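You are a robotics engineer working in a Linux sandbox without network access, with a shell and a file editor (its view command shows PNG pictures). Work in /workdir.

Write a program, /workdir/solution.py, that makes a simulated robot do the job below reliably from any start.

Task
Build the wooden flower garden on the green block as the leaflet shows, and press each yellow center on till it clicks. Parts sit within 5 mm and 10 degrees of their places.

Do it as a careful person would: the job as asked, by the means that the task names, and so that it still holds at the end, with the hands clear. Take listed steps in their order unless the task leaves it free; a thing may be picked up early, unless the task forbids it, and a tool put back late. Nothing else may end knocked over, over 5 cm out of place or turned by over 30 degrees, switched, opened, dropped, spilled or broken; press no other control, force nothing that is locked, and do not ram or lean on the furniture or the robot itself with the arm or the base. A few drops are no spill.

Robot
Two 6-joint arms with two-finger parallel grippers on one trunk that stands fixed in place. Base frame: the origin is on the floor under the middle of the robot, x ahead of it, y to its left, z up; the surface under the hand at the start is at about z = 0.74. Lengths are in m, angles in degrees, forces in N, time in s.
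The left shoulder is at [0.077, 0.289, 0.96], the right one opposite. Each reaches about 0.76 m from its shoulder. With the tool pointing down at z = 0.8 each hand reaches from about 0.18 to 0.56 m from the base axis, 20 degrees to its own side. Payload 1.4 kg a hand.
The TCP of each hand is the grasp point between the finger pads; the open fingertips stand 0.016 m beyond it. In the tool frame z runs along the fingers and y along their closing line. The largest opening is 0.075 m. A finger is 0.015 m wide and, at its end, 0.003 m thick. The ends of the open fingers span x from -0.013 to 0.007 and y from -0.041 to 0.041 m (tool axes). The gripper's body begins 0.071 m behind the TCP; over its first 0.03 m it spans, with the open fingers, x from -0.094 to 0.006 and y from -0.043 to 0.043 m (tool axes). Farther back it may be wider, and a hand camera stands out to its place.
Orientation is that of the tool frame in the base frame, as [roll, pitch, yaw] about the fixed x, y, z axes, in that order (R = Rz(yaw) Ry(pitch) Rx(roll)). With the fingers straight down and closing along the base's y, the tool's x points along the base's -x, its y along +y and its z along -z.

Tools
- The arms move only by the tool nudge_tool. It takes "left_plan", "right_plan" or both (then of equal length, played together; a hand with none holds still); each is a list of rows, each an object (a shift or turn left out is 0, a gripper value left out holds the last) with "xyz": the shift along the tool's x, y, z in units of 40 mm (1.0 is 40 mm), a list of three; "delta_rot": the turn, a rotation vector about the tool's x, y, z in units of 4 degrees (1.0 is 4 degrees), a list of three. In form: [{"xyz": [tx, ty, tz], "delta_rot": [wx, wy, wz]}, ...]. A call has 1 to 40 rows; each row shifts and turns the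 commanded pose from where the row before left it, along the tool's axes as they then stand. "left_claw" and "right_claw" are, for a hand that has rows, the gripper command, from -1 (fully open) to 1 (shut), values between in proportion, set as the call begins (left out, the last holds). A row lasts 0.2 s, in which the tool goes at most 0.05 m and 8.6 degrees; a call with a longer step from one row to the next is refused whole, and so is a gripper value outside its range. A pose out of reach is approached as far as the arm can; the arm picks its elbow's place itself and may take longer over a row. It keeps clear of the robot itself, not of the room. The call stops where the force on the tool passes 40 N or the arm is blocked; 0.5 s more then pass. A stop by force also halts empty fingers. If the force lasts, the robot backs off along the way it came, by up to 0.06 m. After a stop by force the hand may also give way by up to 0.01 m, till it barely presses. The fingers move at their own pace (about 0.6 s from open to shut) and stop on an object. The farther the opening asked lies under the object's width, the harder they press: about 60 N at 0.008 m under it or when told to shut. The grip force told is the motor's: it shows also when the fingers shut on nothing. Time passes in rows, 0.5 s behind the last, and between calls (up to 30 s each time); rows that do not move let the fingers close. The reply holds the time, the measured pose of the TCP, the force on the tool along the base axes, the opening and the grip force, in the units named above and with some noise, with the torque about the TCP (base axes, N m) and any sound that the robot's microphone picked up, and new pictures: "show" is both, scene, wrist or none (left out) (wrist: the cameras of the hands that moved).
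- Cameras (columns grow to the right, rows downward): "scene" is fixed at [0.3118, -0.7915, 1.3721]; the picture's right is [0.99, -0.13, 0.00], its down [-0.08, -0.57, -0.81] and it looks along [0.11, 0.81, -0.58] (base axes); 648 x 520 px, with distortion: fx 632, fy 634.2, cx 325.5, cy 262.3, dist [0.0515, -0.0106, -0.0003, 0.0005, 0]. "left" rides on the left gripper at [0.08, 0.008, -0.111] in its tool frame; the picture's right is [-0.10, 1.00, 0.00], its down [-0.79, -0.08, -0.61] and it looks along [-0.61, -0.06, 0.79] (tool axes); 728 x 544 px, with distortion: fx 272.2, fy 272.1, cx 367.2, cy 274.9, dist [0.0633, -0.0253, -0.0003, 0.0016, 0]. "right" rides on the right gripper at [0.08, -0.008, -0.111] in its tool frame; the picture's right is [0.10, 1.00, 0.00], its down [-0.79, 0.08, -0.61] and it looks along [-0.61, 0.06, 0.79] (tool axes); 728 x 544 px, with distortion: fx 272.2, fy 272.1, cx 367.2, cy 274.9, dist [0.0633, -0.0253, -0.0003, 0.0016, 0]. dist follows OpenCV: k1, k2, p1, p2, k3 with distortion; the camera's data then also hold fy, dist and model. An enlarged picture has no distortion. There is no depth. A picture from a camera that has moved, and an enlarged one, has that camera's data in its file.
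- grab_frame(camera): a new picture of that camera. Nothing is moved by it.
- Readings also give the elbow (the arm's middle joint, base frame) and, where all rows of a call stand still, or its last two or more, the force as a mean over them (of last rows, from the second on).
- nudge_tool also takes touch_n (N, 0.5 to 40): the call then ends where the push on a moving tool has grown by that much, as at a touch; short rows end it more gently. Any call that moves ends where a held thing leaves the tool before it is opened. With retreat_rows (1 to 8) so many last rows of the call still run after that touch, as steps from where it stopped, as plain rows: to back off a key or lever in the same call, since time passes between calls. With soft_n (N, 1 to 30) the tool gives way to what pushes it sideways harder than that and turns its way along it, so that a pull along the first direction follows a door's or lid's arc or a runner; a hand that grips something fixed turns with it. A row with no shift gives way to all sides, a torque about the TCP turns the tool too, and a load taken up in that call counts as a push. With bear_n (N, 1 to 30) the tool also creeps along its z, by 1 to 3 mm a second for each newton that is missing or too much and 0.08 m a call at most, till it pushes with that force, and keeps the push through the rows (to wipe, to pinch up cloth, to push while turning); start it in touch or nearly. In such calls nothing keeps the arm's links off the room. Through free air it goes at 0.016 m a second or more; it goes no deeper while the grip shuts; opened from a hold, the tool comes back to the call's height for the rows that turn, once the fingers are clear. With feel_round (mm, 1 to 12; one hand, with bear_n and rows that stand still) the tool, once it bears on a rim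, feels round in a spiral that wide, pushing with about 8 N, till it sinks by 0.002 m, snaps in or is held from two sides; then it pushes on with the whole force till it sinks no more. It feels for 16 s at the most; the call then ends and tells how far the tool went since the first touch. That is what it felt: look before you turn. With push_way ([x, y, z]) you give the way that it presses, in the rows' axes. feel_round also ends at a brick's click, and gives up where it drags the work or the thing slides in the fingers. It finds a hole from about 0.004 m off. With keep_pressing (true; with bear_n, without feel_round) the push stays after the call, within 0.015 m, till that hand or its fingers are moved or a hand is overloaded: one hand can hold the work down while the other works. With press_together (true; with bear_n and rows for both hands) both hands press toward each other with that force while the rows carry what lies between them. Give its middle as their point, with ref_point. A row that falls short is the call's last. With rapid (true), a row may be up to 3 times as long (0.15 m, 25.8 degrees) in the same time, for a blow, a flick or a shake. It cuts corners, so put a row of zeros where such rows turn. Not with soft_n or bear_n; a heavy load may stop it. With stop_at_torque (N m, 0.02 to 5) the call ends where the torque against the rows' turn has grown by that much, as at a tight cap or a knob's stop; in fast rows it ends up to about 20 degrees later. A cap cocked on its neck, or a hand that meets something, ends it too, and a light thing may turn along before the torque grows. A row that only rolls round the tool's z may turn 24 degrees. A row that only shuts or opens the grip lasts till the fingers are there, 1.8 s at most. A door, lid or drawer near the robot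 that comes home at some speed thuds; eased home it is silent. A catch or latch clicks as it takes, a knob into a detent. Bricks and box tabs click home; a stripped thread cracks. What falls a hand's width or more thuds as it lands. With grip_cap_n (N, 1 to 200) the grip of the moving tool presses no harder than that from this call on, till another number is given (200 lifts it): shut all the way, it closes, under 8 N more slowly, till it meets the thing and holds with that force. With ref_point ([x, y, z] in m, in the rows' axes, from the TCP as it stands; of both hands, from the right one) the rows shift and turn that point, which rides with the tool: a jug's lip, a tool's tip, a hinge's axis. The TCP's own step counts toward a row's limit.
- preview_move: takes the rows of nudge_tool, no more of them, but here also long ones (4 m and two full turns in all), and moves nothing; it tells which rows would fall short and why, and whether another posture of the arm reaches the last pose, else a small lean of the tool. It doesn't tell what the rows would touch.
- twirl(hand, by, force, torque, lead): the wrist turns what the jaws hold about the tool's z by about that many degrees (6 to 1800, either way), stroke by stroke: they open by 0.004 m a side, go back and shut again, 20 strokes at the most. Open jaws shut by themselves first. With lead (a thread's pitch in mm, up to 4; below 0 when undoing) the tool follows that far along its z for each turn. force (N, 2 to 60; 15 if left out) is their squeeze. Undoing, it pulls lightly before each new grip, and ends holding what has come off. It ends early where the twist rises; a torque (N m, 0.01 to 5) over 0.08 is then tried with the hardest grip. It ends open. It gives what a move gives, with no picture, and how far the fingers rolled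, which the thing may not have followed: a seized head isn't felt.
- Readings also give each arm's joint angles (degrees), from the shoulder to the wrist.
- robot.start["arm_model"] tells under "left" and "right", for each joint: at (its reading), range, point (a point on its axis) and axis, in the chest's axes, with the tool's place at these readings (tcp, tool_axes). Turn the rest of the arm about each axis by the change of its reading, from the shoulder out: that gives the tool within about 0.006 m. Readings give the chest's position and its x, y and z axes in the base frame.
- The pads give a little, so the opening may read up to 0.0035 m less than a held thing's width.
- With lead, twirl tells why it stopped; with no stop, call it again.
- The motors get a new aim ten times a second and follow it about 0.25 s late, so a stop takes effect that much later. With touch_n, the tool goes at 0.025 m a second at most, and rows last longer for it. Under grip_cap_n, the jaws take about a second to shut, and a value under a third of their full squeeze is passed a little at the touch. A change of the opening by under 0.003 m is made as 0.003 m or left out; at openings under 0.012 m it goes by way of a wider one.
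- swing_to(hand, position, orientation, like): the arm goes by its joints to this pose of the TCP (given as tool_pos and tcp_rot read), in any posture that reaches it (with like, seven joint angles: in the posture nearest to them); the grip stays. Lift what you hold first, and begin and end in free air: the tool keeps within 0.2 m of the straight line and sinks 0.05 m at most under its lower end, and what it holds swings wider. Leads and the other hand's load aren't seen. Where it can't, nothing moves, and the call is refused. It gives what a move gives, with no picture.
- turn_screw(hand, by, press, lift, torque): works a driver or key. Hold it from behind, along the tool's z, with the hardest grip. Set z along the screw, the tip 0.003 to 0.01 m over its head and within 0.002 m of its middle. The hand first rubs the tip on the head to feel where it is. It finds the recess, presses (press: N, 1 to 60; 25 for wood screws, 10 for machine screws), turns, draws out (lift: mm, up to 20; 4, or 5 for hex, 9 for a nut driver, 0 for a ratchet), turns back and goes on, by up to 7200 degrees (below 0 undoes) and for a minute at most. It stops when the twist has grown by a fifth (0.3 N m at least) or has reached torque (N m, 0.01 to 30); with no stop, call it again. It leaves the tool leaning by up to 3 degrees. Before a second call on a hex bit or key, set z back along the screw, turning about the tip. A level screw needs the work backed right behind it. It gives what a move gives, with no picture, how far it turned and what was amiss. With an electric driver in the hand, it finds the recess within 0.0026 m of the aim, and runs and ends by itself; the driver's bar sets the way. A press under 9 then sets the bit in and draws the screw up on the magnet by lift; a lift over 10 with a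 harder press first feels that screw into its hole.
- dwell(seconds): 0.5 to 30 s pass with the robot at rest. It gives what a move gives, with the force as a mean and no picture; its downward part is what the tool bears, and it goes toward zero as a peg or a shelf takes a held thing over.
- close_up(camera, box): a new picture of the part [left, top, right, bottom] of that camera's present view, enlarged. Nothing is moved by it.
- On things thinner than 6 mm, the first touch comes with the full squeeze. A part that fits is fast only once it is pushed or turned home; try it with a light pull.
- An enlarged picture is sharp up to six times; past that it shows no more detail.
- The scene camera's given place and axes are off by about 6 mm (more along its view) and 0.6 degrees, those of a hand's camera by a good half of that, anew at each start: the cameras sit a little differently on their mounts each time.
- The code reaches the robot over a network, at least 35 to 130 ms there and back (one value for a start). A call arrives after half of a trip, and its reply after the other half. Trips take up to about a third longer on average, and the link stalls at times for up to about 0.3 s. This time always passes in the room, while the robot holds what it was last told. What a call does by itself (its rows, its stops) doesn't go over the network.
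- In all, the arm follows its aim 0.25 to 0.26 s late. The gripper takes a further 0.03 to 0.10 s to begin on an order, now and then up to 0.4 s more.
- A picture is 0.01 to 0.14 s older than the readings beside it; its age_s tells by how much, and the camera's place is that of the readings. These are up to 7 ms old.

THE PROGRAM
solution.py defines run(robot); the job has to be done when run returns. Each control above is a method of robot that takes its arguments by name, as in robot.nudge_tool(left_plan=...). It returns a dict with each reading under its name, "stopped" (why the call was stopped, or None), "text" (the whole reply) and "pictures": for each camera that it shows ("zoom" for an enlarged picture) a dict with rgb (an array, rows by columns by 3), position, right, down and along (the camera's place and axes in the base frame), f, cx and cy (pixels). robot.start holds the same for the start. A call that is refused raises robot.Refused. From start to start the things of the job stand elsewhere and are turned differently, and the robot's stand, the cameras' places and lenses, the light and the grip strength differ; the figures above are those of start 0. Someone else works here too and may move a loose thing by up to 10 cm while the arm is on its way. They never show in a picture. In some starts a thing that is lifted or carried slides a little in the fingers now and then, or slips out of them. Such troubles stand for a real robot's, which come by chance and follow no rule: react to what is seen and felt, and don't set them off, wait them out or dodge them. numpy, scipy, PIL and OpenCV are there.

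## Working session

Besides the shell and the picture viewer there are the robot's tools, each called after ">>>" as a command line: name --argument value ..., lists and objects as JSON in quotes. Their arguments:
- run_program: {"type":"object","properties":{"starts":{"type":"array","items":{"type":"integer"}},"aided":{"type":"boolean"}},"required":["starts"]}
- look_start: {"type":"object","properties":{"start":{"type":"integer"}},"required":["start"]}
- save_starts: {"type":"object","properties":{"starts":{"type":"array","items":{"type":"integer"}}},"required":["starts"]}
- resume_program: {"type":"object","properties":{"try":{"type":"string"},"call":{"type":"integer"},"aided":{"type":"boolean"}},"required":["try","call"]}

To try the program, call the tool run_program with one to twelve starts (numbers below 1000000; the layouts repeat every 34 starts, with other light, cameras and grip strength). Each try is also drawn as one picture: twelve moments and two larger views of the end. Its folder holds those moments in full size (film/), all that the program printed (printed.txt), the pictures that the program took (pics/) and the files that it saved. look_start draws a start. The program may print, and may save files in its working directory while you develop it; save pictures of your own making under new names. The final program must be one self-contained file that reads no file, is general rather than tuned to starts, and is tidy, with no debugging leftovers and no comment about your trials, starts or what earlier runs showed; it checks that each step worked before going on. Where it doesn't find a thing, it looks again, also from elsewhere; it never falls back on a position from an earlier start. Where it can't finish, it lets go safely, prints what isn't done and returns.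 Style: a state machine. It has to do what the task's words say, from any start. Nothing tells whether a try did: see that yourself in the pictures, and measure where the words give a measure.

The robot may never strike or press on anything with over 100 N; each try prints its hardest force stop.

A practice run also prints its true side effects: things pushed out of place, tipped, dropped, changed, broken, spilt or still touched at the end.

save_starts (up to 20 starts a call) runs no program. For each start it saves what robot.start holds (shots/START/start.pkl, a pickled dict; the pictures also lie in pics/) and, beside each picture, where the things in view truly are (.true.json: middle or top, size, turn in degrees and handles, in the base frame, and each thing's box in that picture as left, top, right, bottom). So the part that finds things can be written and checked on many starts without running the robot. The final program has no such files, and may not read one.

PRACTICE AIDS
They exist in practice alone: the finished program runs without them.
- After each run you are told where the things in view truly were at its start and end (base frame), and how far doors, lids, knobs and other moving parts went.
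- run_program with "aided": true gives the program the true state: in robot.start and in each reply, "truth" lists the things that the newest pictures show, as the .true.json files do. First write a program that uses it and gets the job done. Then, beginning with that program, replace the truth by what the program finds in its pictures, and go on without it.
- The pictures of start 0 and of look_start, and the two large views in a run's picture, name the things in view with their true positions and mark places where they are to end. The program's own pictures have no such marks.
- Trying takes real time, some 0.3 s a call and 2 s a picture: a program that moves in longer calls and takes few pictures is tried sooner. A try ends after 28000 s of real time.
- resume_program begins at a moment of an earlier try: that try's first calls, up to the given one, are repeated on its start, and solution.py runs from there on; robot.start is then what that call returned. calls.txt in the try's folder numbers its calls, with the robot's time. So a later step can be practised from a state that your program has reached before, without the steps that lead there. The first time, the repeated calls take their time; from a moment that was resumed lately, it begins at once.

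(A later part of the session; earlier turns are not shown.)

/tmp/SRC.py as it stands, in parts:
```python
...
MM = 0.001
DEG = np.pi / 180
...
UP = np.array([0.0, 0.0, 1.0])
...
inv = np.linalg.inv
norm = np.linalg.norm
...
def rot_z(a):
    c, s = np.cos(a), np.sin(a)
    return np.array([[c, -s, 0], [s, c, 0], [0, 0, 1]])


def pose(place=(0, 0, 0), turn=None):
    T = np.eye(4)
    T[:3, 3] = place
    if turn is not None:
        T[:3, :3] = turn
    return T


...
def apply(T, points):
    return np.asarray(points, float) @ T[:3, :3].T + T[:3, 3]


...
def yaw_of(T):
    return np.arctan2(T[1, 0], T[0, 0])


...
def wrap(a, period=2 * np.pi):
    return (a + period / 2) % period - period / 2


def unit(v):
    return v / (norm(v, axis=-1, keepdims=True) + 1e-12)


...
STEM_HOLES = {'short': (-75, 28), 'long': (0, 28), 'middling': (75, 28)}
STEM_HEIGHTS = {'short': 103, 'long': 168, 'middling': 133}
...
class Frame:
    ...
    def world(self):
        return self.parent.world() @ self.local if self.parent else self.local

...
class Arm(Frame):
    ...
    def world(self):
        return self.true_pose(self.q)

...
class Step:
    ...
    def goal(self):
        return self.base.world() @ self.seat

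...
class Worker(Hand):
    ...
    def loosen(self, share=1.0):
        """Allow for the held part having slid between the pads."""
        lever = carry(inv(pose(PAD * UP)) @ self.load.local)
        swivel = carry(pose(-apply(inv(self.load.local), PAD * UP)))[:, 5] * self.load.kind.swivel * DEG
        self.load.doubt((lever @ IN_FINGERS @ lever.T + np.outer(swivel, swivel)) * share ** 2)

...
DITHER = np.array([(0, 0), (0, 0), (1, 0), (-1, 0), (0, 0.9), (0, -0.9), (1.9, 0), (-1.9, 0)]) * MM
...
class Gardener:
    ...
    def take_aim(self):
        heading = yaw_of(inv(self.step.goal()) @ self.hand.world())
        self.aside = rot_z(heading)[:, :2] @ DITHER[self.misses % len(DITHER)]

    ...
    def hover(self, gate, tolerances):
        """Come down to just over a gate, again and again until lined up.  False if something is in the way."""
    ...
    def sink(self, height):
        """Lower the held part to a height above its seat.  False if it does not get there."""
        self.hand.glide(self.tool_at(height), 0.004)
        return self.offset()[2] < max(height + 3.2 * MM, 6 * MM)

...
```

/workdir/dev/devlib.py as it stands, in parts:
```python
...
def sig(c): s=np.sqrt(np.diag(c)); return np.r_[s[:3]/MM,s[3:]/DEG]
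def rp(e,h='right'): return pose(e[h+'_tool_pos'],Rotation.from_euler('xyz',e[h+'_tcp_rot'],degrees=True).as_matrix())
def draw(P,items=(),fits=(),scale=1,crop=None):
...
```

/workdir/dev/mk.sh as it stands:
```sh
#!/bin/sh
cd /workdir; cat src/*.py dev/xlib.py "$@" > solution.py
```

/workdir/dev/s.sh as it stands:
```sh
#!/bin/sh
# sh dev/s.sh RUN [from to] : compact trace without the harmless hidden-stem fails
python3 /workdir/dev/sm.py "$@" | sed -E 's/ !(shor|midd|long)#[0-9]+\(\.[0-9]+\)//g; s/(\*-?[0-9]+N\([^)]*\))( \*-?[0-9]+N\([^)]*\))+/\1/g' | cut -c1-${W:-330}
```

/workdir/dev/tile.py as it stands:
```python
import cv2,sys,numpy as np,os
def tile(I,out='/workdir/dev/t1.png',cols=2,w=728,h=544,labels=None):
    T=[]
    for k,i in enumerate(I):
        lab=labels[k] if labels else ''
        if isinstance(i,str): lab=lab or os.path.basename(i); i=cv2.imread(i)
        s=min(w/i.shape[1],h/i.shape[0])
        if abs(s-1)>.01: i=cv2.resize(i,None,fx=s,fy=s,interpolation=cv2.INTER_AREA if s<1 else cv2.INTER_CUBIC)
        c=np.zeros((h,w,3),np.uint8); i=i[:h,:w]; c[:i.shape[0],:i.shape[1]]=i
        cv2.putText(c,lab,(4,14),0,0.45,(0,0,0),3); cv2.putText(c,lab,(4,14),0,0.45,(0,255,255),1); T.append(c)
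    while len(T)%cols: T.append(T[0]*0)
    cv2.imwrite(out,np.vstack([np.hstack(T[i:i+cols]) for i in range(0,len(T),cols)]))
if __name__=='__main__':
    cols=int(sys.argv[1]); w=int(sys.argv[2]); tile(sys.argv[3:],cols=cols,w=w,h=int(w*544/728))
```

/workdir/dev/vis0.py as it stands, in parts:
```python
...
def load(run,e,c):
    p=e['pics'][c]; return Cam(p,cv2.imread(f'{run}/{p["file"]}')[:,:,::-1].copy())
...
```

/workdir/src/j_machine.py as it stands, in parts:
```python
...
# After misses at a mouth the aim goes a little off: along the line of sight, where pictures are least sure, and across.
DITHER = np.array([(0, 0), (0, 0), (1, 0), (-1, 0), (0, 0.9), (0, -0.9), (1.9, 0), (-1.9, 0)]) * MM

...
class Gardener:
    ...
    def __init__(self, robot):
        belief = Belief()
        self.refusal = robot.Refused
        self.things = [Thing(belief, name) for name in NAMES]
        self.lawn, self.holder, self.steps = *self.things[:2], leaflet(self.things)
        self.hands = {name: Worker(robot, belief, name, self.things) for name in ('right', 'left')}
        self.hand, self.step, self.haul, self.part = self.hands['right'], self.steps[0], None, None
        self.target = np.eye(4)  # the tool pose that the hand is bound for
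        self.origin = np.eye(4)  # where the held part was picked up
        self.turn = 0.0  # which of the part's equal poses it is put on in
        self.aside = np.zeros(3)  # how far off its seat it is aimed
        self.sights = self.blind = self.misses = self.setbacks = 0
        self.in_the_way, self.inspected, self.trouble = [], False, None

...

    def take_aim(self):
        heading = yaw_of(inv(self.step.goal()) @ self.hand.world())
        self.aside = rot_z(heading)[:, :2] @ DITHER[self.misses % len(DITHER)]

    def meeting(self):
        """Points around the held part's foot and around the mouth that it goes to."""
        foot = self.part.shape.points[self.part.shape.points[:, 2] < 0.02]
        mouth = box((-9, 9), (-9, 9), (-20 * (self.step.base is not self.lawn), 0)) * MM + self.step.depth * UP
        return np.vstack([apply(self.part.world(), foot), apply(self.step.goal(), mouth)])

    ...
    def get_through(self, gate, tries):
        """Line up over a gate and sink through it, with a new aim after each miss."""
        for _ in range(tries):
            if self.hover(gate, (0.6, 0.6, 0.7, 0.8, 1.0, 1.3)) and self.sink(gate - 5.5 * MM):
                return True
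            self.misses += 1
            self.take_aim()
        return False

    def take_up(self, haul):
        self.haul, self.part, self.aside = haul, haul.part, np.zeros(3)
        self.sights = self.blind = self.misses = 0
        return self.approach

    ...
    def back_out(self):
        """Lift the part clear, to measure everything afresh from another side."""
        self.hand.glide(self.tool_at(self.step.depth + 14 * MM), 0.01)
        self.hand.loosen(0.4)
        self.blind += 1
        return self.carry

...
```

```bash
cd /workdir && export OMP_NUM_THREADS=1; cat > /tmp/e.py <<'E'
from dev.ed import *
sub(J,"(1, 0), (-1, 0), (0, 0.9), (0, -0.9), (1.9, 0), (-1.9, 0)]","(0.8, 0), (-0.8, 0), (0, 0.7), (0, -0.7), (1.5, 0), (-1.5, 0)]")
sub(J,"        self.sights = self.blind = self.misses = self.setbacks = 0\n","        self.tries = collections.Counter()  # at each gate\n        self.sights = self.blind = self.setbacks = 0\n")
sub(J,'''    def take_aim(self):
        heading = yaw_of(inv(self.step.goal()) @ self.hand.world())
        self.aside = rot_z(heading)[:, :2] @ DITHER[self.misses % len(DITHER)]

''','')
sub(J,'''        for _ in range(tries):
            if self.hover(gate, (0.6, 0.6, 0.7, 0.8, 1.0, 1.3)) and self.sink(gate - 5.5 * MM):
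                return True
            self.misses += 1
            self.take_aim()
        return False
''','''        heading = yaw_of(inv(self.step.goal()) @ self.hand.world())
        for _ in range(tries):
            self.aside = rot_z(heading)[:, :2] @ DITHER[self.tries[gate] % len(DITHER)]
            self.tries[gate] += 1
            if self.hover(gate, (0.6, 0.6, 0.7, 0.8, 1.0, 1.3)) and self.sink(gate - 5.5 * MM):
                return True
        return False
''')
sub(J,"        self.haul, self.part, self.aside = haul, haul.part, np.zeros(3)\n        self.sights = self.blind = self.misses = 0\n","        self.haul, self.part = haul, haul.part\n        self.sights = self.blind = 0\n        self.tries.clear()\n")
sub(J,"        self.hand.loosen(0.4)\n        self.blind += 1\n","        self.hand.loosen(0.4)\n        self.blind, self.aside = self.blind + 1, np.zeros(3)\n")
sub(J,"        self.haul, self.part = haul, haul.part\n","        self.haul, self.part, self.aside = haul, haul.part, np.zeros(3)\n")
E
PYTHONPATH=/workdir python3 /tmp/e.py; grep -n "misses\|take_aim" src/*.py; cat > dev/opt.py <<'E'
LIMIT=99
E
sh dev/mk.sh dev/trace.py dev/opt.py; timeout 500 python3 dev/mock.py 2 | tail -5
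```

```text
src/j_machine.py:11:# After misses at a mouth the aim goes a little off: along the line of sight, where pictures are least sure, and across.
not done: center None
not done: center None
not done: center None
calls 304 sim 584 real 204
[('lon', 0, 28, -18), ('mid', 75, 28, -18), ('sho', -75, 28, -18), ('fen', -36, -34, -17), ('pin', -75, 28, 67), ('pur', 1, 28, 132), ('red', 75, 28, 97), ('toa', 76, -31, -18), ('lea', -75, 28, 25), ('lea', 75, 27, 55), ('lea', 0, 28, 90), ('cen', -89, 42, 48), ('cen', -103, 48, -25), ('cen', -95, 52, -25)]
```

>>> run_program --starts '[12,14,15,16,17,18]' --aided true

```text
start 12: the program ran to its end; ended at 880 s after 511 calls; force stops 0; side effects: none; picture: runs/024_start12/film.png
truly, at the start (base frame, m): lawn block middle [0.401, -0.123, 0.753], turned -83.0 degrees; short stem middle [0.487, -0.397, 0.797], turned 178.0 degrees; leaf pair middle [0.392, 0.071, 0.744], turned -1.0 degrees; pink blossom middle [0.43, 0.148, 0.744], turned 170.0 degrees; long stem middle [0.537, -0.398, 0.83], turned 178.0 degrees; leaf pair middle [0.497, 0.112, 0.744], turned 97.0 degrees; purple blossom middle [0.542, -0.015, 0.744], turned -95.0 degrees; middling stem middle [0.437, -0.395, 0.812], turned 178.0 degrees; leaf pair middle [0.612, 0.027, 0.744], turned -71.0 degrees; red blossom middle [0.516, -0.196, 0.744], turned 176.0 degrees; picket fence middle [0.464, -0.352, 0.776], turned 178.0 degrees; wooden toadstool middle [0.642, -0.331, 0.766], turned 36.0 degrees; flower center middle [0.655, -0.121, 0.748], turned 143.0 degrees; flower center middle [0.518, 0.263, 0.748], turned 3.0 degrees; flower center middle [0.533, -0.281, 0.748], turned -50.0 degrees; worn pad middle [0.35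, 0.345, 0.744], turned 180.0 degrees
truly, at the end (base frame, m): lawn block middle [0.4, -0.123, 0.753], turned -83.0 degrees; short stem middle [0.419, -0.044, 0.799], turned -143.0 degrees; leaf pair middle [0.438, -0.193, 0.825], turned 97.0 degrees; pink blossom middle [0.419, -0.044, 0.837], turned 157.0 degrees; long stem middle [0.428, -0.119, 0.832], turned -141.0 degrees; leaf pair middle [0.419, -0.044, 0.795], turned 98.0 degrees; purple blossom middle [0.428, -0.119, 0.902], turned -81.0 degrees; middling stem middle [0.438, -0.193, 0.814], turned -143.0 degrees; leaf pair middle [0.428, -0.119, 0.86], turned -81.0 degrees; red blossom middle [0.438, -0.194, 0.867], turned 97.0 degrees; picket fence middle [0.361, -0.092, 0.778], turned -83.0 degrees; wooden toadstool middle [0.38, -0.202, 0.774], turned 52.0 degrees; flower center middle [0.438, -0.193, 0.881], turned 143.0 degrees; flower center middle [0.428, -0.119, 0.916], turned -42.0 degrees; flower center middle [0.419, -0.044, 0.851], turned -53.0 degrees; worn pad middle [0.35, 0.345, 0.744], turned 180.0 degrees

start 14: the program ran to its end; ended at 690 s after 413 calls; force stops 0; side effects: none; picture: runs/024_start14/film.png
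truly, at the start (base frame, m): lawn block middle [0.39, -0.232, 0.753], turned 86.0 degrees; short stem middle [0.368, -0.438, 0.797], turned -179.0 degrees; leaf pair middle [0.239, -0.004, 0.744], turned 81.0 degrees; pink blossom middle [0.39, 0.096, 0.744], turned 45.0 degrees; long stem middle [0.418, -0.437, 0.83], turned -179.0 degrees; leaf pair middle [0.527, 0.025, 0.744], turned -154.0 degrees; purple blossom middle [0.401, -0.008, 0.744], turned 175.0 degrees; middling stem middle [0.318, -0.438, 0.812], turned -179.0 degrees; leaf pair middle [0.538, -0.157, 0.744], turned -127.0 degrees; red blossom middle [0.555, -0.328, 0.744], turned 95.0 degrees; picket fence middle [0.343, -0.394, 0.776], turned -179.0 degrees; wooden toadstool middle [0.33, -0.502, 0.766], turned -80.0 degrees; flower center middle [0.283, -0.174, 0.748], turned -23.0 degrees; flower center middle [0.274, -0.111, 0.748], turned 61.0 degrees; flower center middle [0.534, -0.09, 0.748], turned 138.0 degrees; stem block middle [0.343, -0.416, 0.752], turned -179.0 degrees
truly, at the end (base frame, m): lawn block middle [0.39, -0.232, 0.753], turned 86.0 degrees; short stem middle [0.356, -0.305, 0.799], turned -153.0 degrees; leaf pair middle [0.356, -0.306, 0.795], turned -94.0 degrees; pink blossom middle [0.356, -0.306, 0.837], turned -94.0 degrees; long stem middle [0.361, -0.23, 0.832], turned -139.0 degrees; leaf pair middle [0.362, -0.23, 0.86], turned -94.0 degrees; purple blossom middle [0.361, -0.23, 0.902], turned 145.0 degrees; middling stem middle [0.367, -0.156, 0.814], turned -124.0 degrees; leaf pair middle [0.367, -0.155, 0.825], turned -94.0 degrees; red blossom middle [0.367, -0.155, 0.867], turned 146.0 degrees; picket fence middle [0.422, -0.27, 0.778], turned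 -95.0 degrees; wooden toadstool middle [0.427, -0.159, 0.774], turned -12.0 degrees; flower center middle [0.361, -0.23, 0.916], turned -102.0 degrees; flower center middle [0.356, -0.305, 0.851], turned -28.0 degrees; flower center middle [0.367, -0.156, 0.881], turned 100.0 degrees; stem block middle [0.343, -0.416, 0.752], turned -179.0 degrees

start 15: the program ran to its end; ended at 785 s after 466 calls; force stops 0; side effects: none; picture: runs/024_start15/film.png
truly, at the start (base frame, m): lawn block middle [0.288, -0.194, 0.753], turned -90.0 degrees; short stem middle [0.375, -0.397, 0.797], turned 180.0 degrees; leaf pair middle [0.323, 0.033, 0.744], turned 64.0 degrees; pink blossom middle [0.373, 0.157, 0.744], turned 9.0 degrees; long stem middle [0.425, -0.397, 0.83], turned 180.0 degrees; leaf pair middle [0.255, 0.037, 0.744], turned -119.0 degrees; purple blossom middle [0.411, 0.068, 0.744], turned 70.0 degrees; middling stem middle [0.325, -0.397, 0.812], turned 180.0 degrees; leaf pair middle [0.254, -0.462, 0.744], turned -78.0 degrees; red blossom middle [0.4, -0.047, 0.744], turned -63.0 degrees; picket fence middle [0.35, -0.353, 0.776], turned 180.0 degrees; wooden toadstool middle [0.492, -0.199, 0.766], turned -96.0 degrees; flower center middle [0.491, 0.113, 0.748], turned 39.0 degrees; flower center middle [0.224, 0.231, 0.748], turned 59.0 degrees; flower center middle [0.381, -0.174, 0.748], turned 80.0 degrees; stem block middle [0.35, -0.375, 0.752], turned 180.0 degrees
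truly, at the end (base frame, m): lawn block middle [0.288, -0.194, 0.753], turned -90.0 degrees; short stem middle [0.315, -0.119, 0.799], turned -154.0 degrees; leaf pair middle [0.315, -0.119, 0.795], turned 87.0 degrees; pink blossom middle [0.316, -0.119, 0.837], turned 26.0 degrees; long stem middle [0.318, -0.191, 0.832], turned -133.0 degrees; leaf pair middle [0.315, -0.269, 0.825], turned -90.0 degrees; purple blossom middle [0.321, -0.189, 0.902], turned 31.0 degrees; middling stem middle [0.316, -0.269, 0.814], turned -166.0 degrees; leaf pair middle [0.32, -0.19, 0.86], turned 91.0 degrees; red blossom middle [0.315, -0.268, 0.867], turned 150.0 degrees; picket fence middle [0.252, -0.159, 0.778], turned -90.0 degrees; wooden toadstool middle [0.257, -0.27, 0.774], turned 159.0 degrees; flower center middle [0.315, -0.119, 0.851], turned -32.0 degrees; flower center middle [0.316, -0.269, 0.881], turned 105.0 degrees; flower center middle [0.321, -0.188, 0.916], turned 135.0 degrees; new pad middle [0.27, 0.39, 0.744], turned 180.0 degrees

start 16: the program ran to its end; ended at 878 s after 532 calls; force stops 0; side effects: none; picture: runs/024_start16/film.png
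truly, at the start (base frame, m): lawn block middle [0.43, -0.193, 0.753], turned -123.0 degrees; short stem middle [0.475, -0.397, 0.797], turned 180.0 degrees; leaf pair middle [0.474, 0.133, 0.744], turned 39.0 degrees; pink blossom middle [0.387, -0.014, 0.744], turned -80.0 degrees; long stem middle [0.525, -0.397, 0.83], turned 180.0 degrees; leaf pair middle [0.655, 0.103, 0.744], turned -117.0 degrees; purple blossom middle [0.494, 0.047, 0.744], turned -114.0 degrees; middling stem middle [0.425, -0.397, 0.812], turned 180.0 degrees; leaf pair middle [0.598, -0.37, 0.744], turned 85.0 degrees; red blossom middle [0.594, -0.245, 0.744], turned -150.0 degrees; picket fence middle [0.45, -0.353, 0.776], turned 180.0 degrees; wooden toadstool middle [0.52, -0.456, 0.766], turned -165.0 degrees; flower center middle [0.37, 0.118, 0.748], turned 87.0 degrees; flower center middle [0.343, 0.171, 0.748], turned -153.0 degrees; flower center middle [0.538, 0.187, 0.748], turned -159.0 degrees; new pad middle [0.37, 0.39, 0.744], turned 180.0 degrees
truly, at the end (base frame, m): lawn block middle [0.43, -0.193, 0.753], turned -123.0 degrees; short stem middle [0.494, -0.146, 0.799], turned -153.0 degrees; leaf pair middle [0.416, -0.27, 0.826], turned 57.0 degrees; pink blossom middle [0.494, -0.146, 0.837], turned -64.0 degrees; long stem middle [0.454, -0.209, 0.832], turned -154.0 degrees; leaf pair middle [0.453, -0.209, 0.86], turned 56.0 degrees; purple blossom middle [0.454, -0.209, 0.902], turned -124.0 degrees; middling stem middle [0.416, -0.271, 0.815], turned -180.0 degrees; leaf pair middle [0.494, -0.146, 0.795], turned 47.0 degrees; red blossom middle [0.419, -0.27, 0.867], turned 177.0 degrees; picket fence middle [0.42, -0.145, 0.778], turned -123.0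 degrees; wooden toadstool middle [0.362, -0.24, 0.774], turned -46.0 degrees; flower center middle [0.494, -0.146, 0.851], turned -11.0 degrees; flower center middle [0.42, -0.27, 0.881], turned 168.0 degrees; flower center middle [0.454, -0.209, 0.916], turned 145.0 degrees; new pad middle [0.37, 0.39, 0.744], turned 180.0 degrees
not done: leaf askew

start 17: the program ran to its end; ended at 773 s after 454 calls; force stops 0; side effects: none; picture: runs/024_start17/film.png
truly, at the start (base frame, m): lawn block middle [0.338, -0.1, 0.753], turned -89.0 degrees; short stem middle [0.483, -0.368, 0.797], turned -172.0 degrees; leaf pair middle [0.463, -0.082, 0.744], turned -154.0 degrees; pink blossom middle [0.445, 0.016, 0.744], turned 90.0 degrees; long stem middle [0.532, -0.361, 0.83], turned -172.0 degrees; leaf pair middle [0.35, 0.22, 0.744], turned 93.0 degrees; purple blossom middle [0.504, 0.248, 0.744], turned 8.0 degrees; middling stem middle [0.433, -0.375, 0.812], turned -172.0 degrees; leaf pair middle [0.459, -0.168, 0.744], turned -177.0 degrees; red blossom middle [0.553, -0.157, 0.744], turned 68.0 degrees; picket fence middle [0.452, -0.328, 0.776], turned -172.0 degrees; wooden toadstool middle [0.458, -0.257, 0.766], turned -58.0 degrees; flower center middle [0.419, 0.07, 0.748], turned 168.0 degrees; flower center middle [0.533, 0.143, 0.748], turned -79.0 degrees; flower center middle [0.441, 0.157, 0.748], turned 58.0 degrees; stem block middle [0.455, -0.35, 0.752], turned -172.0 degrees
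truly, at the end (base frame, m): lawn block middle [0.338, -0.1, 0.753], turned -89.0 degrees; short stem middle [0.365, -0.024, 0.799], turned -156.0 degrees; leaf pair middle [0.366, -0.099, 0.86], turned 91.0 degrees; pink blossom middle [0.365, -0.024, 0.837], turned 150.0 degrees; long stem middle [0.366, -0.099, 0.832], turned -136.0 degrees; leaf pair middle [0.365, -0.024, 0.795], turned 121.0 degrees; purple blossom middle [0.366, -0.099, 0.902], turned -29.0 degrees; middling stem middle [0.367, -0.175, 0.814], turned -149.0 degrees; leaf pair middle [0.367, -0.175, 0.825], turned 92.0 degrees; red blossom middle [0.367, -0.175, 0.867], turned 32.0 degrees; picket fence middle [0.302, -0.065, 0.778], turned -89.0 degrees; wooden toadstool middle [0.308, -0.176, 0.774], turned -31.0 degrees; flower center middle [0.365, -0.024, 0.851], turned -165.0 degrees; flower center middle [0.367, -0.175, 0.881], turned -131.0 degrees; flower center middle [0.366, -0.099, 0.916], turned 76.0 degrees; worn pad middle [0.3, 0.345, 0.744], turned 180.0 degrees
not done: leaf askew

start 18: the program ran to its end; ended at 1434 s after 930 calls; force stops 0; side effects: none; picture: runs/024_start18/film.png
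truly, at the start (base frame, m): lawn block middle [0.463, -0.16, 0.753], turned -99.0 degrees; short stem middle [0.404, -0.386, 0.797], turned 174.0 degrees; leaf pair middle [0.531, 0.074, 0.744], turned 127.0 degrees; pink blossom middle [0.596, 0.162, 0.744], turned -52.0 degrees; long stem middle [0.454, -0.391, 0.83], turned 174.0 degrees; leaf pair middle [0.474, 0.126, 0.744], turned -79.0 degrees; purple blossom middle [0.452, 0.018, 0.744], turned -142.0 degrees; middling stem middle [0.354, -0.382, 0.812], turned 174.0 degrees; leaf pair middle [0.41, -0.465, 0.744], turned -29.0 degrees; red blossom middle [0.591, -0.142, 0.744], turned 112.0 degrees; picket fence middle [0.383, -0.34, 0.776], turned 174.0 degrees; wooden toadstool middle [0.577, -0.311, 0.766], turned 171.0 degrees; flower center middle [0.311, 0.104, 0.748], turned 22.0 degrees; flower center middle [0.336, -0.141, 0.748], turned -56.0 degrees; flower center middle [0.656, -0.198, 0.748], turned 173.0 degrees; stem block middle [0.381, -0.362, 0.752], turned 174.0 degrees
truly, at the end (base frame, m): lawn block middle [0.462, -0.16, 0.753], turned -99.0 degrees; short stem middle [0.502, -0.09, 0.799], turned -154.0 degrees; leaf pair middle [0.485, -0.167, 0.86], turned -53.0 degrees; pink blossom middle [0.501, -0.091, 0.837], turned -99.0 degrees; long stem middle [0.486, -0.167, 0.832], turned -108.0 degrees; leaf pair middle [0.481, -0.236, 0.825], turned -101.0 degrees; purple blossom middle [0.482, -0.169, 0.902], turned -98.0 degrees; middling stem middle [0.48, -0.237, 0.815], turned -174.0 degrees; leaf pair middle [0.501, -0.09, 0.795], turned -75.0 degrees; red blossom middle [0.483, -0.235, 0.867], turned 139.0 degrees; picket fence middle [0.433, -0.12, 0.778], turned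 -99.0 degrees; wooden toadstool middle [0.42, -0.23, 0.774], turned 139.0 degrees; flower center middle [0.502, -0.09, 0.851], turned -72.0 degrees; flower center middle [0.483, -0.234, 0.881], turned -47.0 degrees; flower center middle [0.482, -0.169, 0.916], turned 153.0 degrees; new pad middle [0.37, 0.39, 0.744], turned 180.0 degrees
not done: leaf askew
not done: leaf None
```

```bash
cd /workdir && for s in 16 17 18; do echo == $s; W=420 sh dev/s.sh 024_start$s | grep -v "stem\b.*{[0-9/-]*}$" ; done; cat dev/sm.py | head -40
```

```text
== 16

@10 fence R 8 x-1 c1.4: S@21 (1.5,-0.4 t0)>1 {0/1}
@36 toadstool R 8 x-1 c1.8: <RECOVER @36 there is no free way>
@38 toadstool R 0 x0 c3.8: S@50 (1.2,0.8 t0)>-0 {1/-1}
@152 leaf R 22 c2.0: S@160 (-1.4,1.0 t1)>-0 {0/0 0/-1}
@183 leaf R 35 x11 c4.0: !leaf#193(.11) <RECOVER @193 the leaf is no longer there>
@195 leaf R 41 x10 c5.9: S@204 (0.4,-0.9 t0)>0 {0/-0 -0/1}
@223 leaf L 41 c6.2 RELAY: <SET_DOWN @238>
@244 leaf R 15 c1.2: S@257 (1.0,-0.2 t3)>-0 {3/0 -0/-0}
@280 pink blossom R 15 c0.4: S@292 (0.3,0.3 t0)>0 {0/1 0/0 0/1}
@305 red blossom R 29 c2.5: S@313 (-0.8,-1.5 t0)>18X S@327 (-0.4,-1.5 t3)>1 {3/0 0/-1 -0/0}
@346 purple blossom R 29 c2.1: S@355 (1.5,0.9 t2)>18X S@367 (-0.3,-1.6 t0)>0 {0/0 -0/-0 -0/0}
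@386 center R 15 x-3 c1.7: S@395 (0.6,-0.1 t0)>9X S@409 (0.4,-2.0 t0)>9X S@425 (0.2,1.5 t0)>2 *14N(1,-1) {0/0 !-10/-0 -0/0 0/2}
@450 center R 22 x-4 c1.7: S@459 (-0.1,-0.3 t4)>4 *14N(1,0) {3/-0 1/-1 1/1 0/1}
@476 center L 35 x-6 c5.5 RELAY: <SET_DOWN @485>
@491 center R 15 x-3 c1.3: S@500 (1.5,0.4 t0)>2 *11N(1,1) {0/0 -0/-0 -0/1 0/2} I@519 {0/0 -0/-0 -0/1 0/1} I@521 {3/-0 1/-1 0/1 0/1} I@523 !leaf#525(.00) {? ? -0/-0 0/1} I@525 {0/0 !-10/-0 -0/0 0/1} I@527 {1/0} I@529 {0/0} <FINISH @531 t873>
== 17

@10 fence R 8 x-1 c1.6: S@23 (1.1,-0.2 t0)>0 {0/0}
@45 toadstool R 0 x0 c1.3: S@53 (0.1,-1.2 t0)>-0 {0/-0}
@154 leaf L 8 c1.7: S@163 (0.5,1.4 t0)>1 {0/0 0/-1}
@182 leaf R 8 c1.6: S@193 (1.4,0.0 t0)>-1 {0/0 -0/-0}
@220 leaf R 15 c1.8: S@228 (0.6,-1.3 t0)>-0 {0/0 0/-0}
@245 pink blossom R 15 c1.5: S@254 (-1.0,0.2 t0)>18X S@266 (-0.4,0.4 t0)>18X S@276 (-1.4,-0.0 t0)>-0 {0/1 !31/0 0/1}
@289 red blossom R 15 c1.7: S@297 (0.8,0.3 t0)>0 {0/1 1/-0 0/1}
@312 purple blossom L 29 c1.4: S@321 (-0.4,0.4 t0)>18X S@329 (-0.2,0.5 t0)>0 {0/0 0/-1 0/0}
@340 center L 15 x-3 c1.2: S@348 (-0.8,1.0 t0)>4 *18N(-4,-3) {0/0 !30/-0 -0/0 0/1}
@374 center L 29 x-5 c2.6: S@386 (-1.6,0.7 t0)>2 *16N(-3,-1) {0/0 1/1 1/-0 0/1}
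@410 center L 22 x-4 c2.3: S@420 (0.6,1.1 t0)>4 *12N(0,-0) {0/0 -0/-0 0/0 0/1} I@442 {0/0 0/0 0/1 0/2} I@445 {0/-0 1/-0 1/1 0/2} I@447 {0/-0 !30/-1 -0/0 0/1} I@449 {0/-0} I@451 {0/0} <FINISH @453 t767>
== 18

@10 red blossom R 29 c5.4 RELAY: <SET_DOWN @24>
@30 fence R 8 x-1 c1.8: S@42 (0.1,-0.2 t0)>1 {-0/0}
@62 toadstool R 142 x-8 c23.5 RELAY: !toad#64(.07) <RECOVER @64 the toadstool cannot be made out>
@66 toadstool R 22 x-4 c1.7: S@76 (-0.5,-1.4 t0)>0 {1/0}
@242 leaf R 22 c2.4: S@250 (0.4,0.7 t0)>14X S@289 (0.0,-0.9 t0)>-1 {0/0 -0/-1}
@321 leaf R 41 c4.4: S@335 (0.2,0.9 t1)>0 {1/-1 0/-0}
@366 leaf R 35 c2.7: S@375 (1.2,0.4 t1)>1 {0/-0 -0/-0}
@396 pink blossom L 41 c3.2: S@405 (-3.6,0.8 t0)>18X S@423 (-1.3,0.8 t0)>18X S@439 (-0.6,-0.2 t1)>18X S@449 (-0.4,1.0 t0)>18X S@461 (0.9,-0.4 t0)>18X S@469 (-1.5,0.1 t0)>0 {0/0 !24/-0 -0/0}
@486 red blossom R 22 c1.0: S@499 (0.3,1.3 t0)>0 {2/0 0/-1 0/0}
@514 purple blossom R 22 c2.0: S@526 (1.4,0.6 t0)>18X S@542 (1.4,0.6 t0)>18X S@554 (0.9,1.1 t2)>18X S@564 (1.0,0.6 t0)>18X S@578 (0.8,0.3 t0)>18X S@586 (1.7,-0.7 t0)>18X S@604 (0.7,0.2 t2)>18X S@616 (0.0,0.7 t3)>18X S@626 (-0.8,-0.2 t2)>19X S@642 (-1.6,0.3 t2)>18X <PUT_AWAY @655> <SET_DOWN @656>
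@662 purple blossom R 22 c2.6: S@677 (-1.4,-0.3 t3)>18X S@691 (-0.7,0.1 t2)>18X S@705 (0.6,0.1 t0)>0 {0/1 !21/0 -0/1}
@716 leaf R 22 c8.4: <STRAIGHTEN @722> {0/1 0/-0 -0/0}
@728 center R 22 x-4 c2.7: S@736 (0.8,1.7 t0)>3 *10N(-1,2) {0/0 !24/-1 -0/0 0/1}
@758 center R 15 x-3 c1.8: S@766 (0.9,0.9 t2)>3 *14N(0,3) {2/0 -0/0 -1/1 0/2}
@789 center R 41 x-7 c4.8: S@803 (1.3,-0.4 t0)>9X S@813 (0.2,-0.3 t0)>10X S@821 (0.6,-0.2 t0)>4 STOP1N(-8,16)X S@840 (-1.9,-0.1 t3)>9X S@860 (0.9,-0.0 t3)>2 *1N(-7,15) !leaf#882(.10) {3/1 ? !-26/1 1/1} I@882 !leaf#885(.02) {3/0 ? !-26/1 0/2} I@885 !leaf#887(.05) {3/-0 ? !-26/1 0/2} I@887 !leaf#889(.06) {3/0 ? !-26/1 0/2} I@889 !leaf#891(.06) {3/0 ? !-26/1 0/2}
@891 purple blossom R 35 c0.5: <STRAIGHTEN @897> !leaf#903(.24) {3/-0 ? -0/1 1/2} I@903 !leaf#905(.01) {3/-0 ? 0/1 0/3} I@905 !leaf#907(.04) {4/-0 ? 0/1 0/2} I@907 !leaf#909(.02) {3/-0 ? 0/1 0/3} I@909 !leaf#911(.02) {4/-0 ? 0/1 0/2} I@911 I@911 I@911 I@911 I@911 {3/-0 -2/-0 -2/1 0/2} I@913 {0/0 !24/1 -0/1 0/1} I@915 !leaf#917(.01) {4/-0 ? -0/1 0/2} I@917 !leaf#919(.01) {3/-0 ? -0/1 0/2} I@919 !leaf#921(.01) {4/-0 ? 
# compact view of a trace: python3 dev/sm.py RUN [from_call to_call]
import sys,re
run=sys.argv[1]; lo,hi=(int(sys.argv[2]),int(sys.argv[3])) if len(sys.argv)>2 else (0,99999)
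out=''; now=''; at=0; seen=set()
for l in open(f'/workdir/runs/{run}/trace.txt'):
    w=l.split()
    if not l.startswith(' '):
        now=w[0]; at=int(w[1][1:])
        if not lo<=at<=hi: continue
        if now=='APPROACH': out+='\n'+' '.join(w[1:2]+w[3:]).replace(' lean ',' ').replace(' cost ',' c').replace(' x-0','').replace('right','R').replace('left','L')+':'
        elif now in('RECOVER','SEARCH','SET_DOWN','PUT_AWAY','LET_GO','STRAIGHTEN','FINISH'): out+=' <'+' '.join(w[:2]+w[3:]+w[2:3]*(now=='FINISH'))+'>'
        elif now=='SIGHT': out+=' S'+w[1]
        elif now=='BACK_OUT': out+='X'
        elif now=='INSPECT': out+=' I'+w[1]
        continue
    if not lo<=at<=hi: continue
    if 'FAIL' in l and now in('APPROACH','SIGHT','LINE_UP','CHECK','SET_DOWN','GRIP') and not(now=='APPROACH' and 'lawn' in l) and (w[0],w[2]) not in seen:
        m=re.search(r'f(\d+) sup (\S+) n(\d+)',l); seen.add((w[0],w[2]))
        if int(m[1])>300 and now!='LINE_UP' or 'lawn' in l or now=='GRIP' or '-v' in sys.argv: out+=' !%s%s(%s)'%(w[2][:4],w[0],m[2][1:])
    if w[0]=='=off': x=re.findall(r'-?\d+\.\d',l); out+=' (%s,%s t%.0f)'%(x[0],x[1],float(x[3]))
    if w[0]=='=chk': out+=' {'+' '.join(v.split(':')[1] for v in w[1:])+'}'
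    if w[0][0]=='@' and now in('ENTER','PRESS'):
        x=[float(v) for v in re.search(r'off \[(.*?)\]',l)[1].split()]
        if now=='ENTER': out=re.sub(r'>-?\d+$','',out)+'>%.0f'%x[2]
        elif 'snap' in l or 'STOP' in l: out+=' %s%.0fN(%.0f,%.0f)'%('*' if 'snap' in l else 'STOP',float(re.search(r'F \[\S+ \S+ (\S+)\]',l)[1]),x[0],x[1])
    elif 'heard' in l: out+=' <'+w[0]+l[l.index('heard'):].strip()[5:20]+'>'
print(out)
```

```bash
cd /workdir && export OMP_NUM_THREADS=1; python3 dev/tru.py 024; python3 dev/at.py 024; cat > dev/yw.py <<'E'
# python3 dev/yw.py RUN size from to : true yaw and tilt of a stem and its riders over time
from devlib import *
run,size,lo,hi=sys.argv[1],sys.argv[2],int(sys.argv[3]),int(sys.argv[4])
L=pickle.load(open(f'runs/{run}/log.pkl','rb')); lawn=next(t for t in L[0]['truth'] if t['name']=='lawn block'); last=None
st={}
for l in open(f'runs/{run}/trace.txt'):
    if not l.startswith(' '): st[int(l.split()[1][1:])]=l.split()[0]
for n in range(lo,hi):
    tr=L[n].get('truth') or []
    s=[t for t in tr if t['name']==size+' stem']
    if not s: continue
    s=s[0]; c=np.array(s['centre']); r=[t for t in tr if t is not s and norm(np.array(t['centre'])[:2]-c[:2])<.015 and t['name']!='lawn block']
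    row='yaw %.0f t%.0f '%(s['yaw'],s['tilt'])+' '.join('%s %.0f t%.0f z%.0f'%(t['name'][:4],wrap(t['yaw']-lawn['yaw'],180 if 'leaf' in t['name'] else 60),t['tilt'],t['centre'][2]*1000) for t in r)
    key=(round(s['yaw']),[round(t['yaw']) for t in r if 'leaf' in t['name']])
    if key!=last: print(n,st[max(k for k in st if k<=n-1)],row)
    last=key
E
python3 dev/yw.py 024_start17 short 220 300;python3 dev/yw.py 024_start16 short 380 460; python3 dev/yw.py 024_start18 long 500 890
```

```text
fence     lean -50..10 n 6 [-0.20 -0.30 -0.60] [ 0.30  0.40  0.40]
toadstool lean -50..10 n 4 [ 0.90  0.00 -0.20] [ 0.20  0.30  0.30]
toadstool lean  11..25 n 1 [-0.50 -0.80 -1.20] [ 0.00  0.00  0.00]
toadstool lean  26..60 n 2 [-1.30 -0.10 -2.60] [ 0.40  0.10  0.20]
stem      lean -50..10 n 7 [ 0.60  0.00 -0.20] [ 0.30  0.50  0.60]
stem      lean  11..25 n14 [ 0.60 -0.20 -0.30] [ 0.70  0.70  0.50]
leaf      lean -50..10 n 6 [ 0.10  0.20  0.20] [ 0.40  0.30  0.40]
leaf      lean  11..25 n 6 [ 0.40 -0.20  0.20] [ 0.50  0.40  0.30]
leaf      lean  26..60 n 5 [-0.90 -0.30 -0.30] [ 0.50  0.40  0.20]
blossom   lean -50..10 n 3 [-0.50  0.10 -0.50] [ 0.30  0.00  0.40]
blossom   lean  11..25 n17 [-0.60 -0.20 -0.40] [ 0.50  0.40  0.30]
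blossom   lean  26..60 n11 [-0.50 -0.20 -0.30] [ 0.30  0.30  0.40]
center    lean -50..10 n 3 [-0.40  0.00 -1.10] [ 0.20  0.30  0.50]
center    lean  11..25 n 9 [-0.20  0.00 -0.70] [ 0.50  0.40  0.30]
center    lean  26..60 n 7 [ 0.20 -0.20 -0.40] [ 0.80  0.60  0.40]
024_start12 lL0.6 lR-0.7 bL0.3 bR-0.9 bL-0.4 cR0.5 cR-0.2 cL1.4
024_start14 lR0.2 lR-0.8 lR-0.1 bR-0.6 bR-0.7 bR-0.4 cR-0.7 cR-0.5 cR-0.2
024_start15 lR0.7 lR-0.4X lR-0.5 bR-0.7X bR0.0 bR-0.1 cL-0.3 cR-0.2
024_start16 lR0.2 lR-1.1 bR-0.7 bR-0.7X bR-0.6 cR-0.7X cR-1.2X cR0.1 cR0.2
024_start17 lL0.3 lR0.2 lR0.7 bR-0.2X bR-0.2X bR-0.4 bR0.2 bL-0.5X bL-1.1 cL-0.2 cL1.0 cL-0.1
024_start18 lR0.9X lR0.4 lR-1.6 lR-0.9 bL-0.4X bL-1.3X bL-0.4X bL0.0X bL-0.2X bL-0.5 bR-1.1 bR-0.7X bR-0.7X bR-1.2X bR-1.5X bR-1.0X bR-1.0 cR-0.1 cR-0.9X cR-0.5X cR1.1
== fence 8 6
 ok mean [ 0.09 -0.14  3.12 -0.15  0.13 -5.57] sd [ 0.27  0.30  0.86  0.16  0.36  1.04]
== toadstool 7 6
 ok mean [-0.09 -0.05  3.12  0.16  0.48 -4.98] sd [ 0.30  0.30  0.39  0.19  0.35  1.00]
== stem 32 18
 ok mean [-0.16 -0.04  3.08 -0.06  0.10 -5.36] sd [ 0.37  0.42  0.69  0.31  0.36  0.76]
== leaf 20 20
 ok mean [-0.18  0.15  2.86 -0.08  0.17 -5.76] sd [ 0.37  0.37  1.03  0.75  0.41  0.98]
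== blossom 41 18
 ok mean [-0.06 -0.01  3.16 -0.07  0.15 -5.32] sd [ 0.32  0.35  1.01  0.35  0.58  0.64]
  X 024_start15 282 pin r 22 [ 0.10  0.30  3.10] [ 6.60 -2.50 -0.20] 4.2
  X 024_start16 325 red r 29 [ 0.60 -0.10  2.40] [ 7.80 -2.80  0.50] 3.4
  X 024_start16 365 pur r 29 [ 0.60 -0.10  2.00] [ 6.40 -1.40  0.30] 2.6
  X 024_start17 264 pin r 15 [-0.10  0.10  4.30] [ 3.90 -1.10 -0.40] 4.5
  X 024_start17 274 pin r 15 [ 0.60 -0.10  3.50] [ 6.50 -1.50 -0.10] 3.7
  X 024_start17 327 pur l 29 [-0.10  0.60  3.70] [ 2.60 -0.50 -0.10] 1.5
  X 024_start18 421 pin l 41 [ 0.40 -0.40  2.50] [ 1.20  0.20  0.20] 1.4
  X 024_start18 437 pin l 41 [ 0.30  0.10  3.50] [ 3.70  1.30  0.00] 2.0
  X 024_start18 447 pin l 41 [-0.60  0.20  5.10] [ 4.00  0.90  0.10] 0.9
  X 024_start18 459 pin l 41 [ 0.60 -0.00  3.60] [ 3.50  2.10 -0.10] 1.6
  X 024_start18 467 pin l 41 [ 0.50 -0.80  4.80] [ 4.00  1.80  0.50] 0.8
  X 024_start18 540 pur r 22 [-0.30 -0.40  3.10] [ 3.20  2.00  0.10] 1.1
  X 024_start18 552 pur r 22 [ 0.60 -0.20  2.30] [ 6.00  2.90  0.30] 2.0
  X 024_start18 562 pur r 22 [ 0.40 -0.20  4.20] [ 2.70  2.10  0.20] 2.0
  X 024_start18 576 pur r 22 [ 0.20  0.50  4.00] [ 3.20  2.60  0.30] 1.5
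  X 024_start18 584 pur r 22 [ 0.30 -0.80  4.60] [ 5.90  3.20  0.30] 2.0
  X 024_start18 602 pur r 22 [-0.90  0.30  3.70] [ 6.90  4.70 -0.40] 3.6
  X 024_start18 614 pur r 22 [-0.20 -0.10  1.80] [ 3.20 -0.10  0.10] 1.1
  X 024_start18 624 pur r 22 [-0.50  0.30  2.10] [ 2.20  1.10  0.40] 1.8
  X 024_start18 640 pur r 22 [ 0.20 -0.50  2.80] [ 7.00  2.80  0.70] 3.5
  X 024_start18 654 pur r 22 [ 0.40  0.30  3.90] [ 3.30  1.30  0.40] 1.6
  X 024_start18 689 pur r 22 [ 0.60  0.60  5.20] [ 1.80 -1.40  0.40] 2.2
  X 024_start18 703 pur r 22 [-0.10  0.00  5.10] [ 2.90 -2.70  0.00] 2.2
== center 24 19
 ok mean [ 0.06 -0.07  3.58  0.05  0.21 -5.31] sd [ 0.36  0.34  1.25  0.50  0.50  1.17]
  X 024_start16 407 cen r 15 [ 0.60  0.00  3.50] [ 2.90  4.80  0.00] 4.2
  X 024_start16 423 cen r 15 [ 0.50 -0.20  4.00] [ 3.00  6.50 -0.20] 4.5
  X 024_start18 811 cen r 41 [ 0.30  0.10  2.60] [ 5.10 -0.10  0.30] 2.9
  X 024_start18 819 cen r 41 [-0.40 -0.00  4.70] [ 2.80  1.30  0.60] 1.8
  X 024_start18 858 cen r 41 [-0.40  0.10  3.20] [ 5.50  0.60  0.40] 2.1
220 CHECK yaw -121 t0 leaf 0 t0 z795
275 BACK_OUT yaw -156 t0 pink 0 t0 z869 leaf 30 t0 z795
380 ENTER yaw -152 t0 pink 0 t0 z837 leaf 0 t0 z795
407 ENTER yaw -153 t3 pink 0 t3 z837 leaf 0 t3 z795 flow -9 t2 z859
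412 LINE_UP yaw -153 t0 pink -1 t0 z837 leaf -1 t0 z795 flow -9 t0 z859
448 RELEASE yaw -153 t0 pink -1 t0 z837 leaf -10 t0 z795 flow -8 t0 z851
500 SIGHT yaw -142 t0 leaf 0 t0 z860
614 ENTER yaw -142 t3 leaf 1 t3 z860 purp 0 t1 z920
641 BACK_OUT yaw -122 t2 leaf 22 t2 z861 purp 0 t2 z929
689 ENTER yaw -122 t4 leaf 21 t4 z860 purp 1 t2 z920
690 BACK_OUT yaw -122 t2 leaf 22 t2 z861 purp 0 t3 z934
704 BACK_OUT yaw -122 t0 leaf 21 t0 z860 purp 1 t2 z932
724 STRAIGHTEN yaw -122 t1 leaf 0 t0 z861 purp 0 t1 z903
725 STRAIGHTEN yaw -122 t0 leaf 1 t1 z861 purp 0 t0 z902
834 PRESS yaw -124 t5 leaf -1 t5 z860 purp -1 t5 z902 flow 7 t2 z918
835 PRESS yaw -123 t3 leaf 0 t3 z860 purp 0 t3 z902 flow 7 t4 z917
838 BACK_OUT yaw -122 t2 leaf -24 t2 z860 purp -18 t2 z902 flow 7 t1 z937
859 BACK_OUT yaw -115 t3 leaf 39 t3 z860 purp -22 t3 z902 flow 6 t3 z941
876 PRESS yaw -117 t2 leaf 37 t2 z861 purp -24 t2 z903 flow 3 t2 z916
877 PRESS yaw -119 t2 leaf 35 t2 z860 purp -26 t2 z902 flow 1 t2 z916
```

```bash
cd /workdir && export OMP_NUM_THREADS=1; cat > dev/en.py <<'E'
# python3 dev/en.py RUN size name from to : true foot of the held part against the stem's tip, call by call (x towards the camera)
from devlib import *
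import re
run,size,name,lo,hi=sys.argv[1],sys.argv[2],sys.argv[3],int(sys.argv[4]),int(sys.argv[5])
L=pickle.load(open(f'runs/{run}/log.pkl','rb')); lawn=next(t for t in L[0]['truth'] if t['name']=='lawn block'); yaw=lawn['yaw']*DEG
W=pose(np.array(lawn['centre'])+[0,0,.013],rot_z(yaw)); hole=apply(W,np.r_[STEM_HOLES[size],-9]*MM); H=STEM_HEIGHTS[size]
st={};off={}
for l in open(f'runs/{run}/trace.txt'):
    if not l.startswith(' '):
        st[int(l.split()[1][1:])]=l.split()[0]
        if l.startswith('APPROACH') and int(l.split()[1][1:])<=lo: w=l.split(); hand=w[w.index('lean')-1]
    elif l.split()[0][0]=='@': off[int(l.split()[0][1:])]=l[l.index('off')+4:l.index(' op')]
for n in range(lo,hi):
    tr=L[n].get('truth') or []
    s=[t for t in tr if t['name']==size+' stem']; p=[t for t in tr if name in t['name']]
    if not s or not p or hand+'_tool_pos' not in L[n]: continue
    T=rp(L[n],hand); s=s[0]; c=np.array(s['centre']); p=min(p,key=lambda t:norm(np.array(t['centre'])-T[:3,3])); R=rot_z(-yaw_of(T))
    tip=c+unit(c-hole)*H/2*MM if s['tilt']>0 else c+H/2*MM*UP
    print(n,st[max(k for k in st if k<=n-1)][:5],'true',(R@(np.array(p['centre'])-tip)/MM).round(1),'stem',(R@(c-hole)/MM).round(1)[:2],'t%.1f/%.1f'%(s['tilt'],p['tilt']),'|',off.get(n,''))
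E
python3 dev/en.py 024_start17 short pink 254 288; python3 - <<'E'
import pickle
L=pickle.load(open('/workdir/runs/024_start17/log.pkl','rb'))
print([t for t in L[262]['truth'] if 'pink' in t['name'] or 'short' in t['name']])
E
```

```text
254 CARRY true [-11.10 -12.50  30.50] stem [-0.60 -0.00] t0.0/0.0 | 
256 LINE_ true [  1.20   1.90  16.50] stem [-0.60  0.00] t0.0/1.0 | [3.1 1.2 30.6] F [1.1 0.7 0.2]
257 LINE_ true [-0.90 -0.50 10.50] stem [-0.60  0.00] t0.0/0.0 | [-1.0 -0.0 23.7] F [0.4 0.3 0.2]
260 ENTER true [ 1.40 -0.30 14.50] stem [-0.60  0.00] t0.0/1.0 | [1.6 -0.1 28.8] F [-0.6 0.5 -0.5]
261 ENTER true [-0.50  0.90  8.50] stem [-0.60  0.00] t0.0/0.0 | [-0.1 0.6 21.8] F [1.0 0.1 0.3]
262 ENTER true [  0.00   0.00  17.50] stem [-0.60  0.00] t0.0/1.0 | [0.9 0.3 31.3] F [0.4 1.0 -0.8]
263 ENTER true [ 0.00  0.00  8.50] stem [-0.60  0.00] t0.0/1.0 | [-0.0 -0.1 22.3] F [-0.1 0.0 0.3]
264 ENTER true [-0.30  0.30  4.60] stem [-2.00  0.30] t2.0/1.0 | [-2.7 3.0 17.6] F [0.9 0.5 4.5]
265 BACK_ true [-0.90 -0.50 18.50] stem [ 0.20  0.50] t0.0/0.0 | 
266 CARRY true [-27.50 -16.40  19.50] stem [ 0.20  0.50] t0.0/0.0 | 
268 LINE_ true [  0.90   0.50  17.50] stem [ 0.20  0.50] t0.0/0.0 | [2.0 0.4 30.4] F [0.1 -0.2 -0.7]
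269 LINE_ true [ 1.40 -0.30  6.50] stem [ 0.20  0.50] t0.0/1.0 | [1.3 -1.5 19.6] F [0.0 -0.1 0.1]
270 LINE_ true [ 1.90 -1.20 15.50] stem [ 0.30  0.50] t0.0/1.0 | [2.0 -1.5 28.9] F [0.0 -0.9 -1.2]
271 LINE_ true [-0.90 -0.50  8.50] stem [ 0.20  0.50] t0.0/0.0 | [-0.5 0.4 21.5] F [-0.1 0.0 0.6]
274 ENTER true [-2.20  1.50  4.60] stem [-2.00  0.40] t3.0/1.0 | [-4.8 4.7 17.9] F [0.8 0.1 3.7]
275 BACK_ true [-0.90 -0.50 18.50] stem [ 0.30  0.50] t0.0/0.0 | 
276 CARRY true [-15.80   1.10  36.50] stem [ 0.20  0.50] t0.0/0.0 | 
278 LINE_ true [-1.00  1.70 16.50] stem [ 0.30  0.50] t0.0/1.0 | [1.3 1.8 30.4] F [2.1 2.9 0.4]
279 LINE_ true [-1.70 -1.00  8.50] stem [ 0.30  0.50] t0.0/0.0 | [-1.4 0.0 21.7] F [0.2 -0.3 0.5]
282 ENTER true [ 0.50 -0.90 15.50] stem [ 0.30  0.50] t0.0/1.0 | [0.6 -0.2 29.2] F [0.9 0.3 -0.8]
283 ENTER true [ 0.00  0.00  8.50] stem [ 0.30  0.50] t0.0/0.0 | [-0.1 -0.3 21.6] F [0.5 -0.1 0.3]
284 ENTER true [ 0.00  0.00 -0.50] stem [ 0.30  0.50] t0.0/0.0 | [-0.5 0.4 12.3] F [-0.1 -0.1 1.2]
285 ENTER true [ 1.10 -1.00 -8.50] stem [ 0.30  0.50] t1.0/1.0 | [0.4 -0.6 5.5] F [0.7 -0.4 0.5]
286 ENTER true [  0.00   0.00 -13.50] stem [-0.60  0.00] t0.0/0.0 | [-0.9 0.7 -0.2] F [1.2 -0.5 1.3]
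287 RELEA true [  0.00   0.00 -13.50] stem [ 0.20  0.50] t0.0/0.0 | [0.5 -0.9 -3.3] F [0.4 -0.2 0.5]
[{'name': 'short stem', 'centre': [0.365, -0.024, 0.799], 'size': [0.014, 0.014, 0.103], 'yaw': -121.0, 'tilt': 0, 'foot_top_z': [0.748, 0.851]}, {'name': 'pink blossom', 'centre': [0.365, -0.024, 0.868], 'size': [0.055, 0.05, 0.009], 'yaw': 151.0, 'tilt': 1, 'foot_top_z': [0.863, 0.873]}]
```

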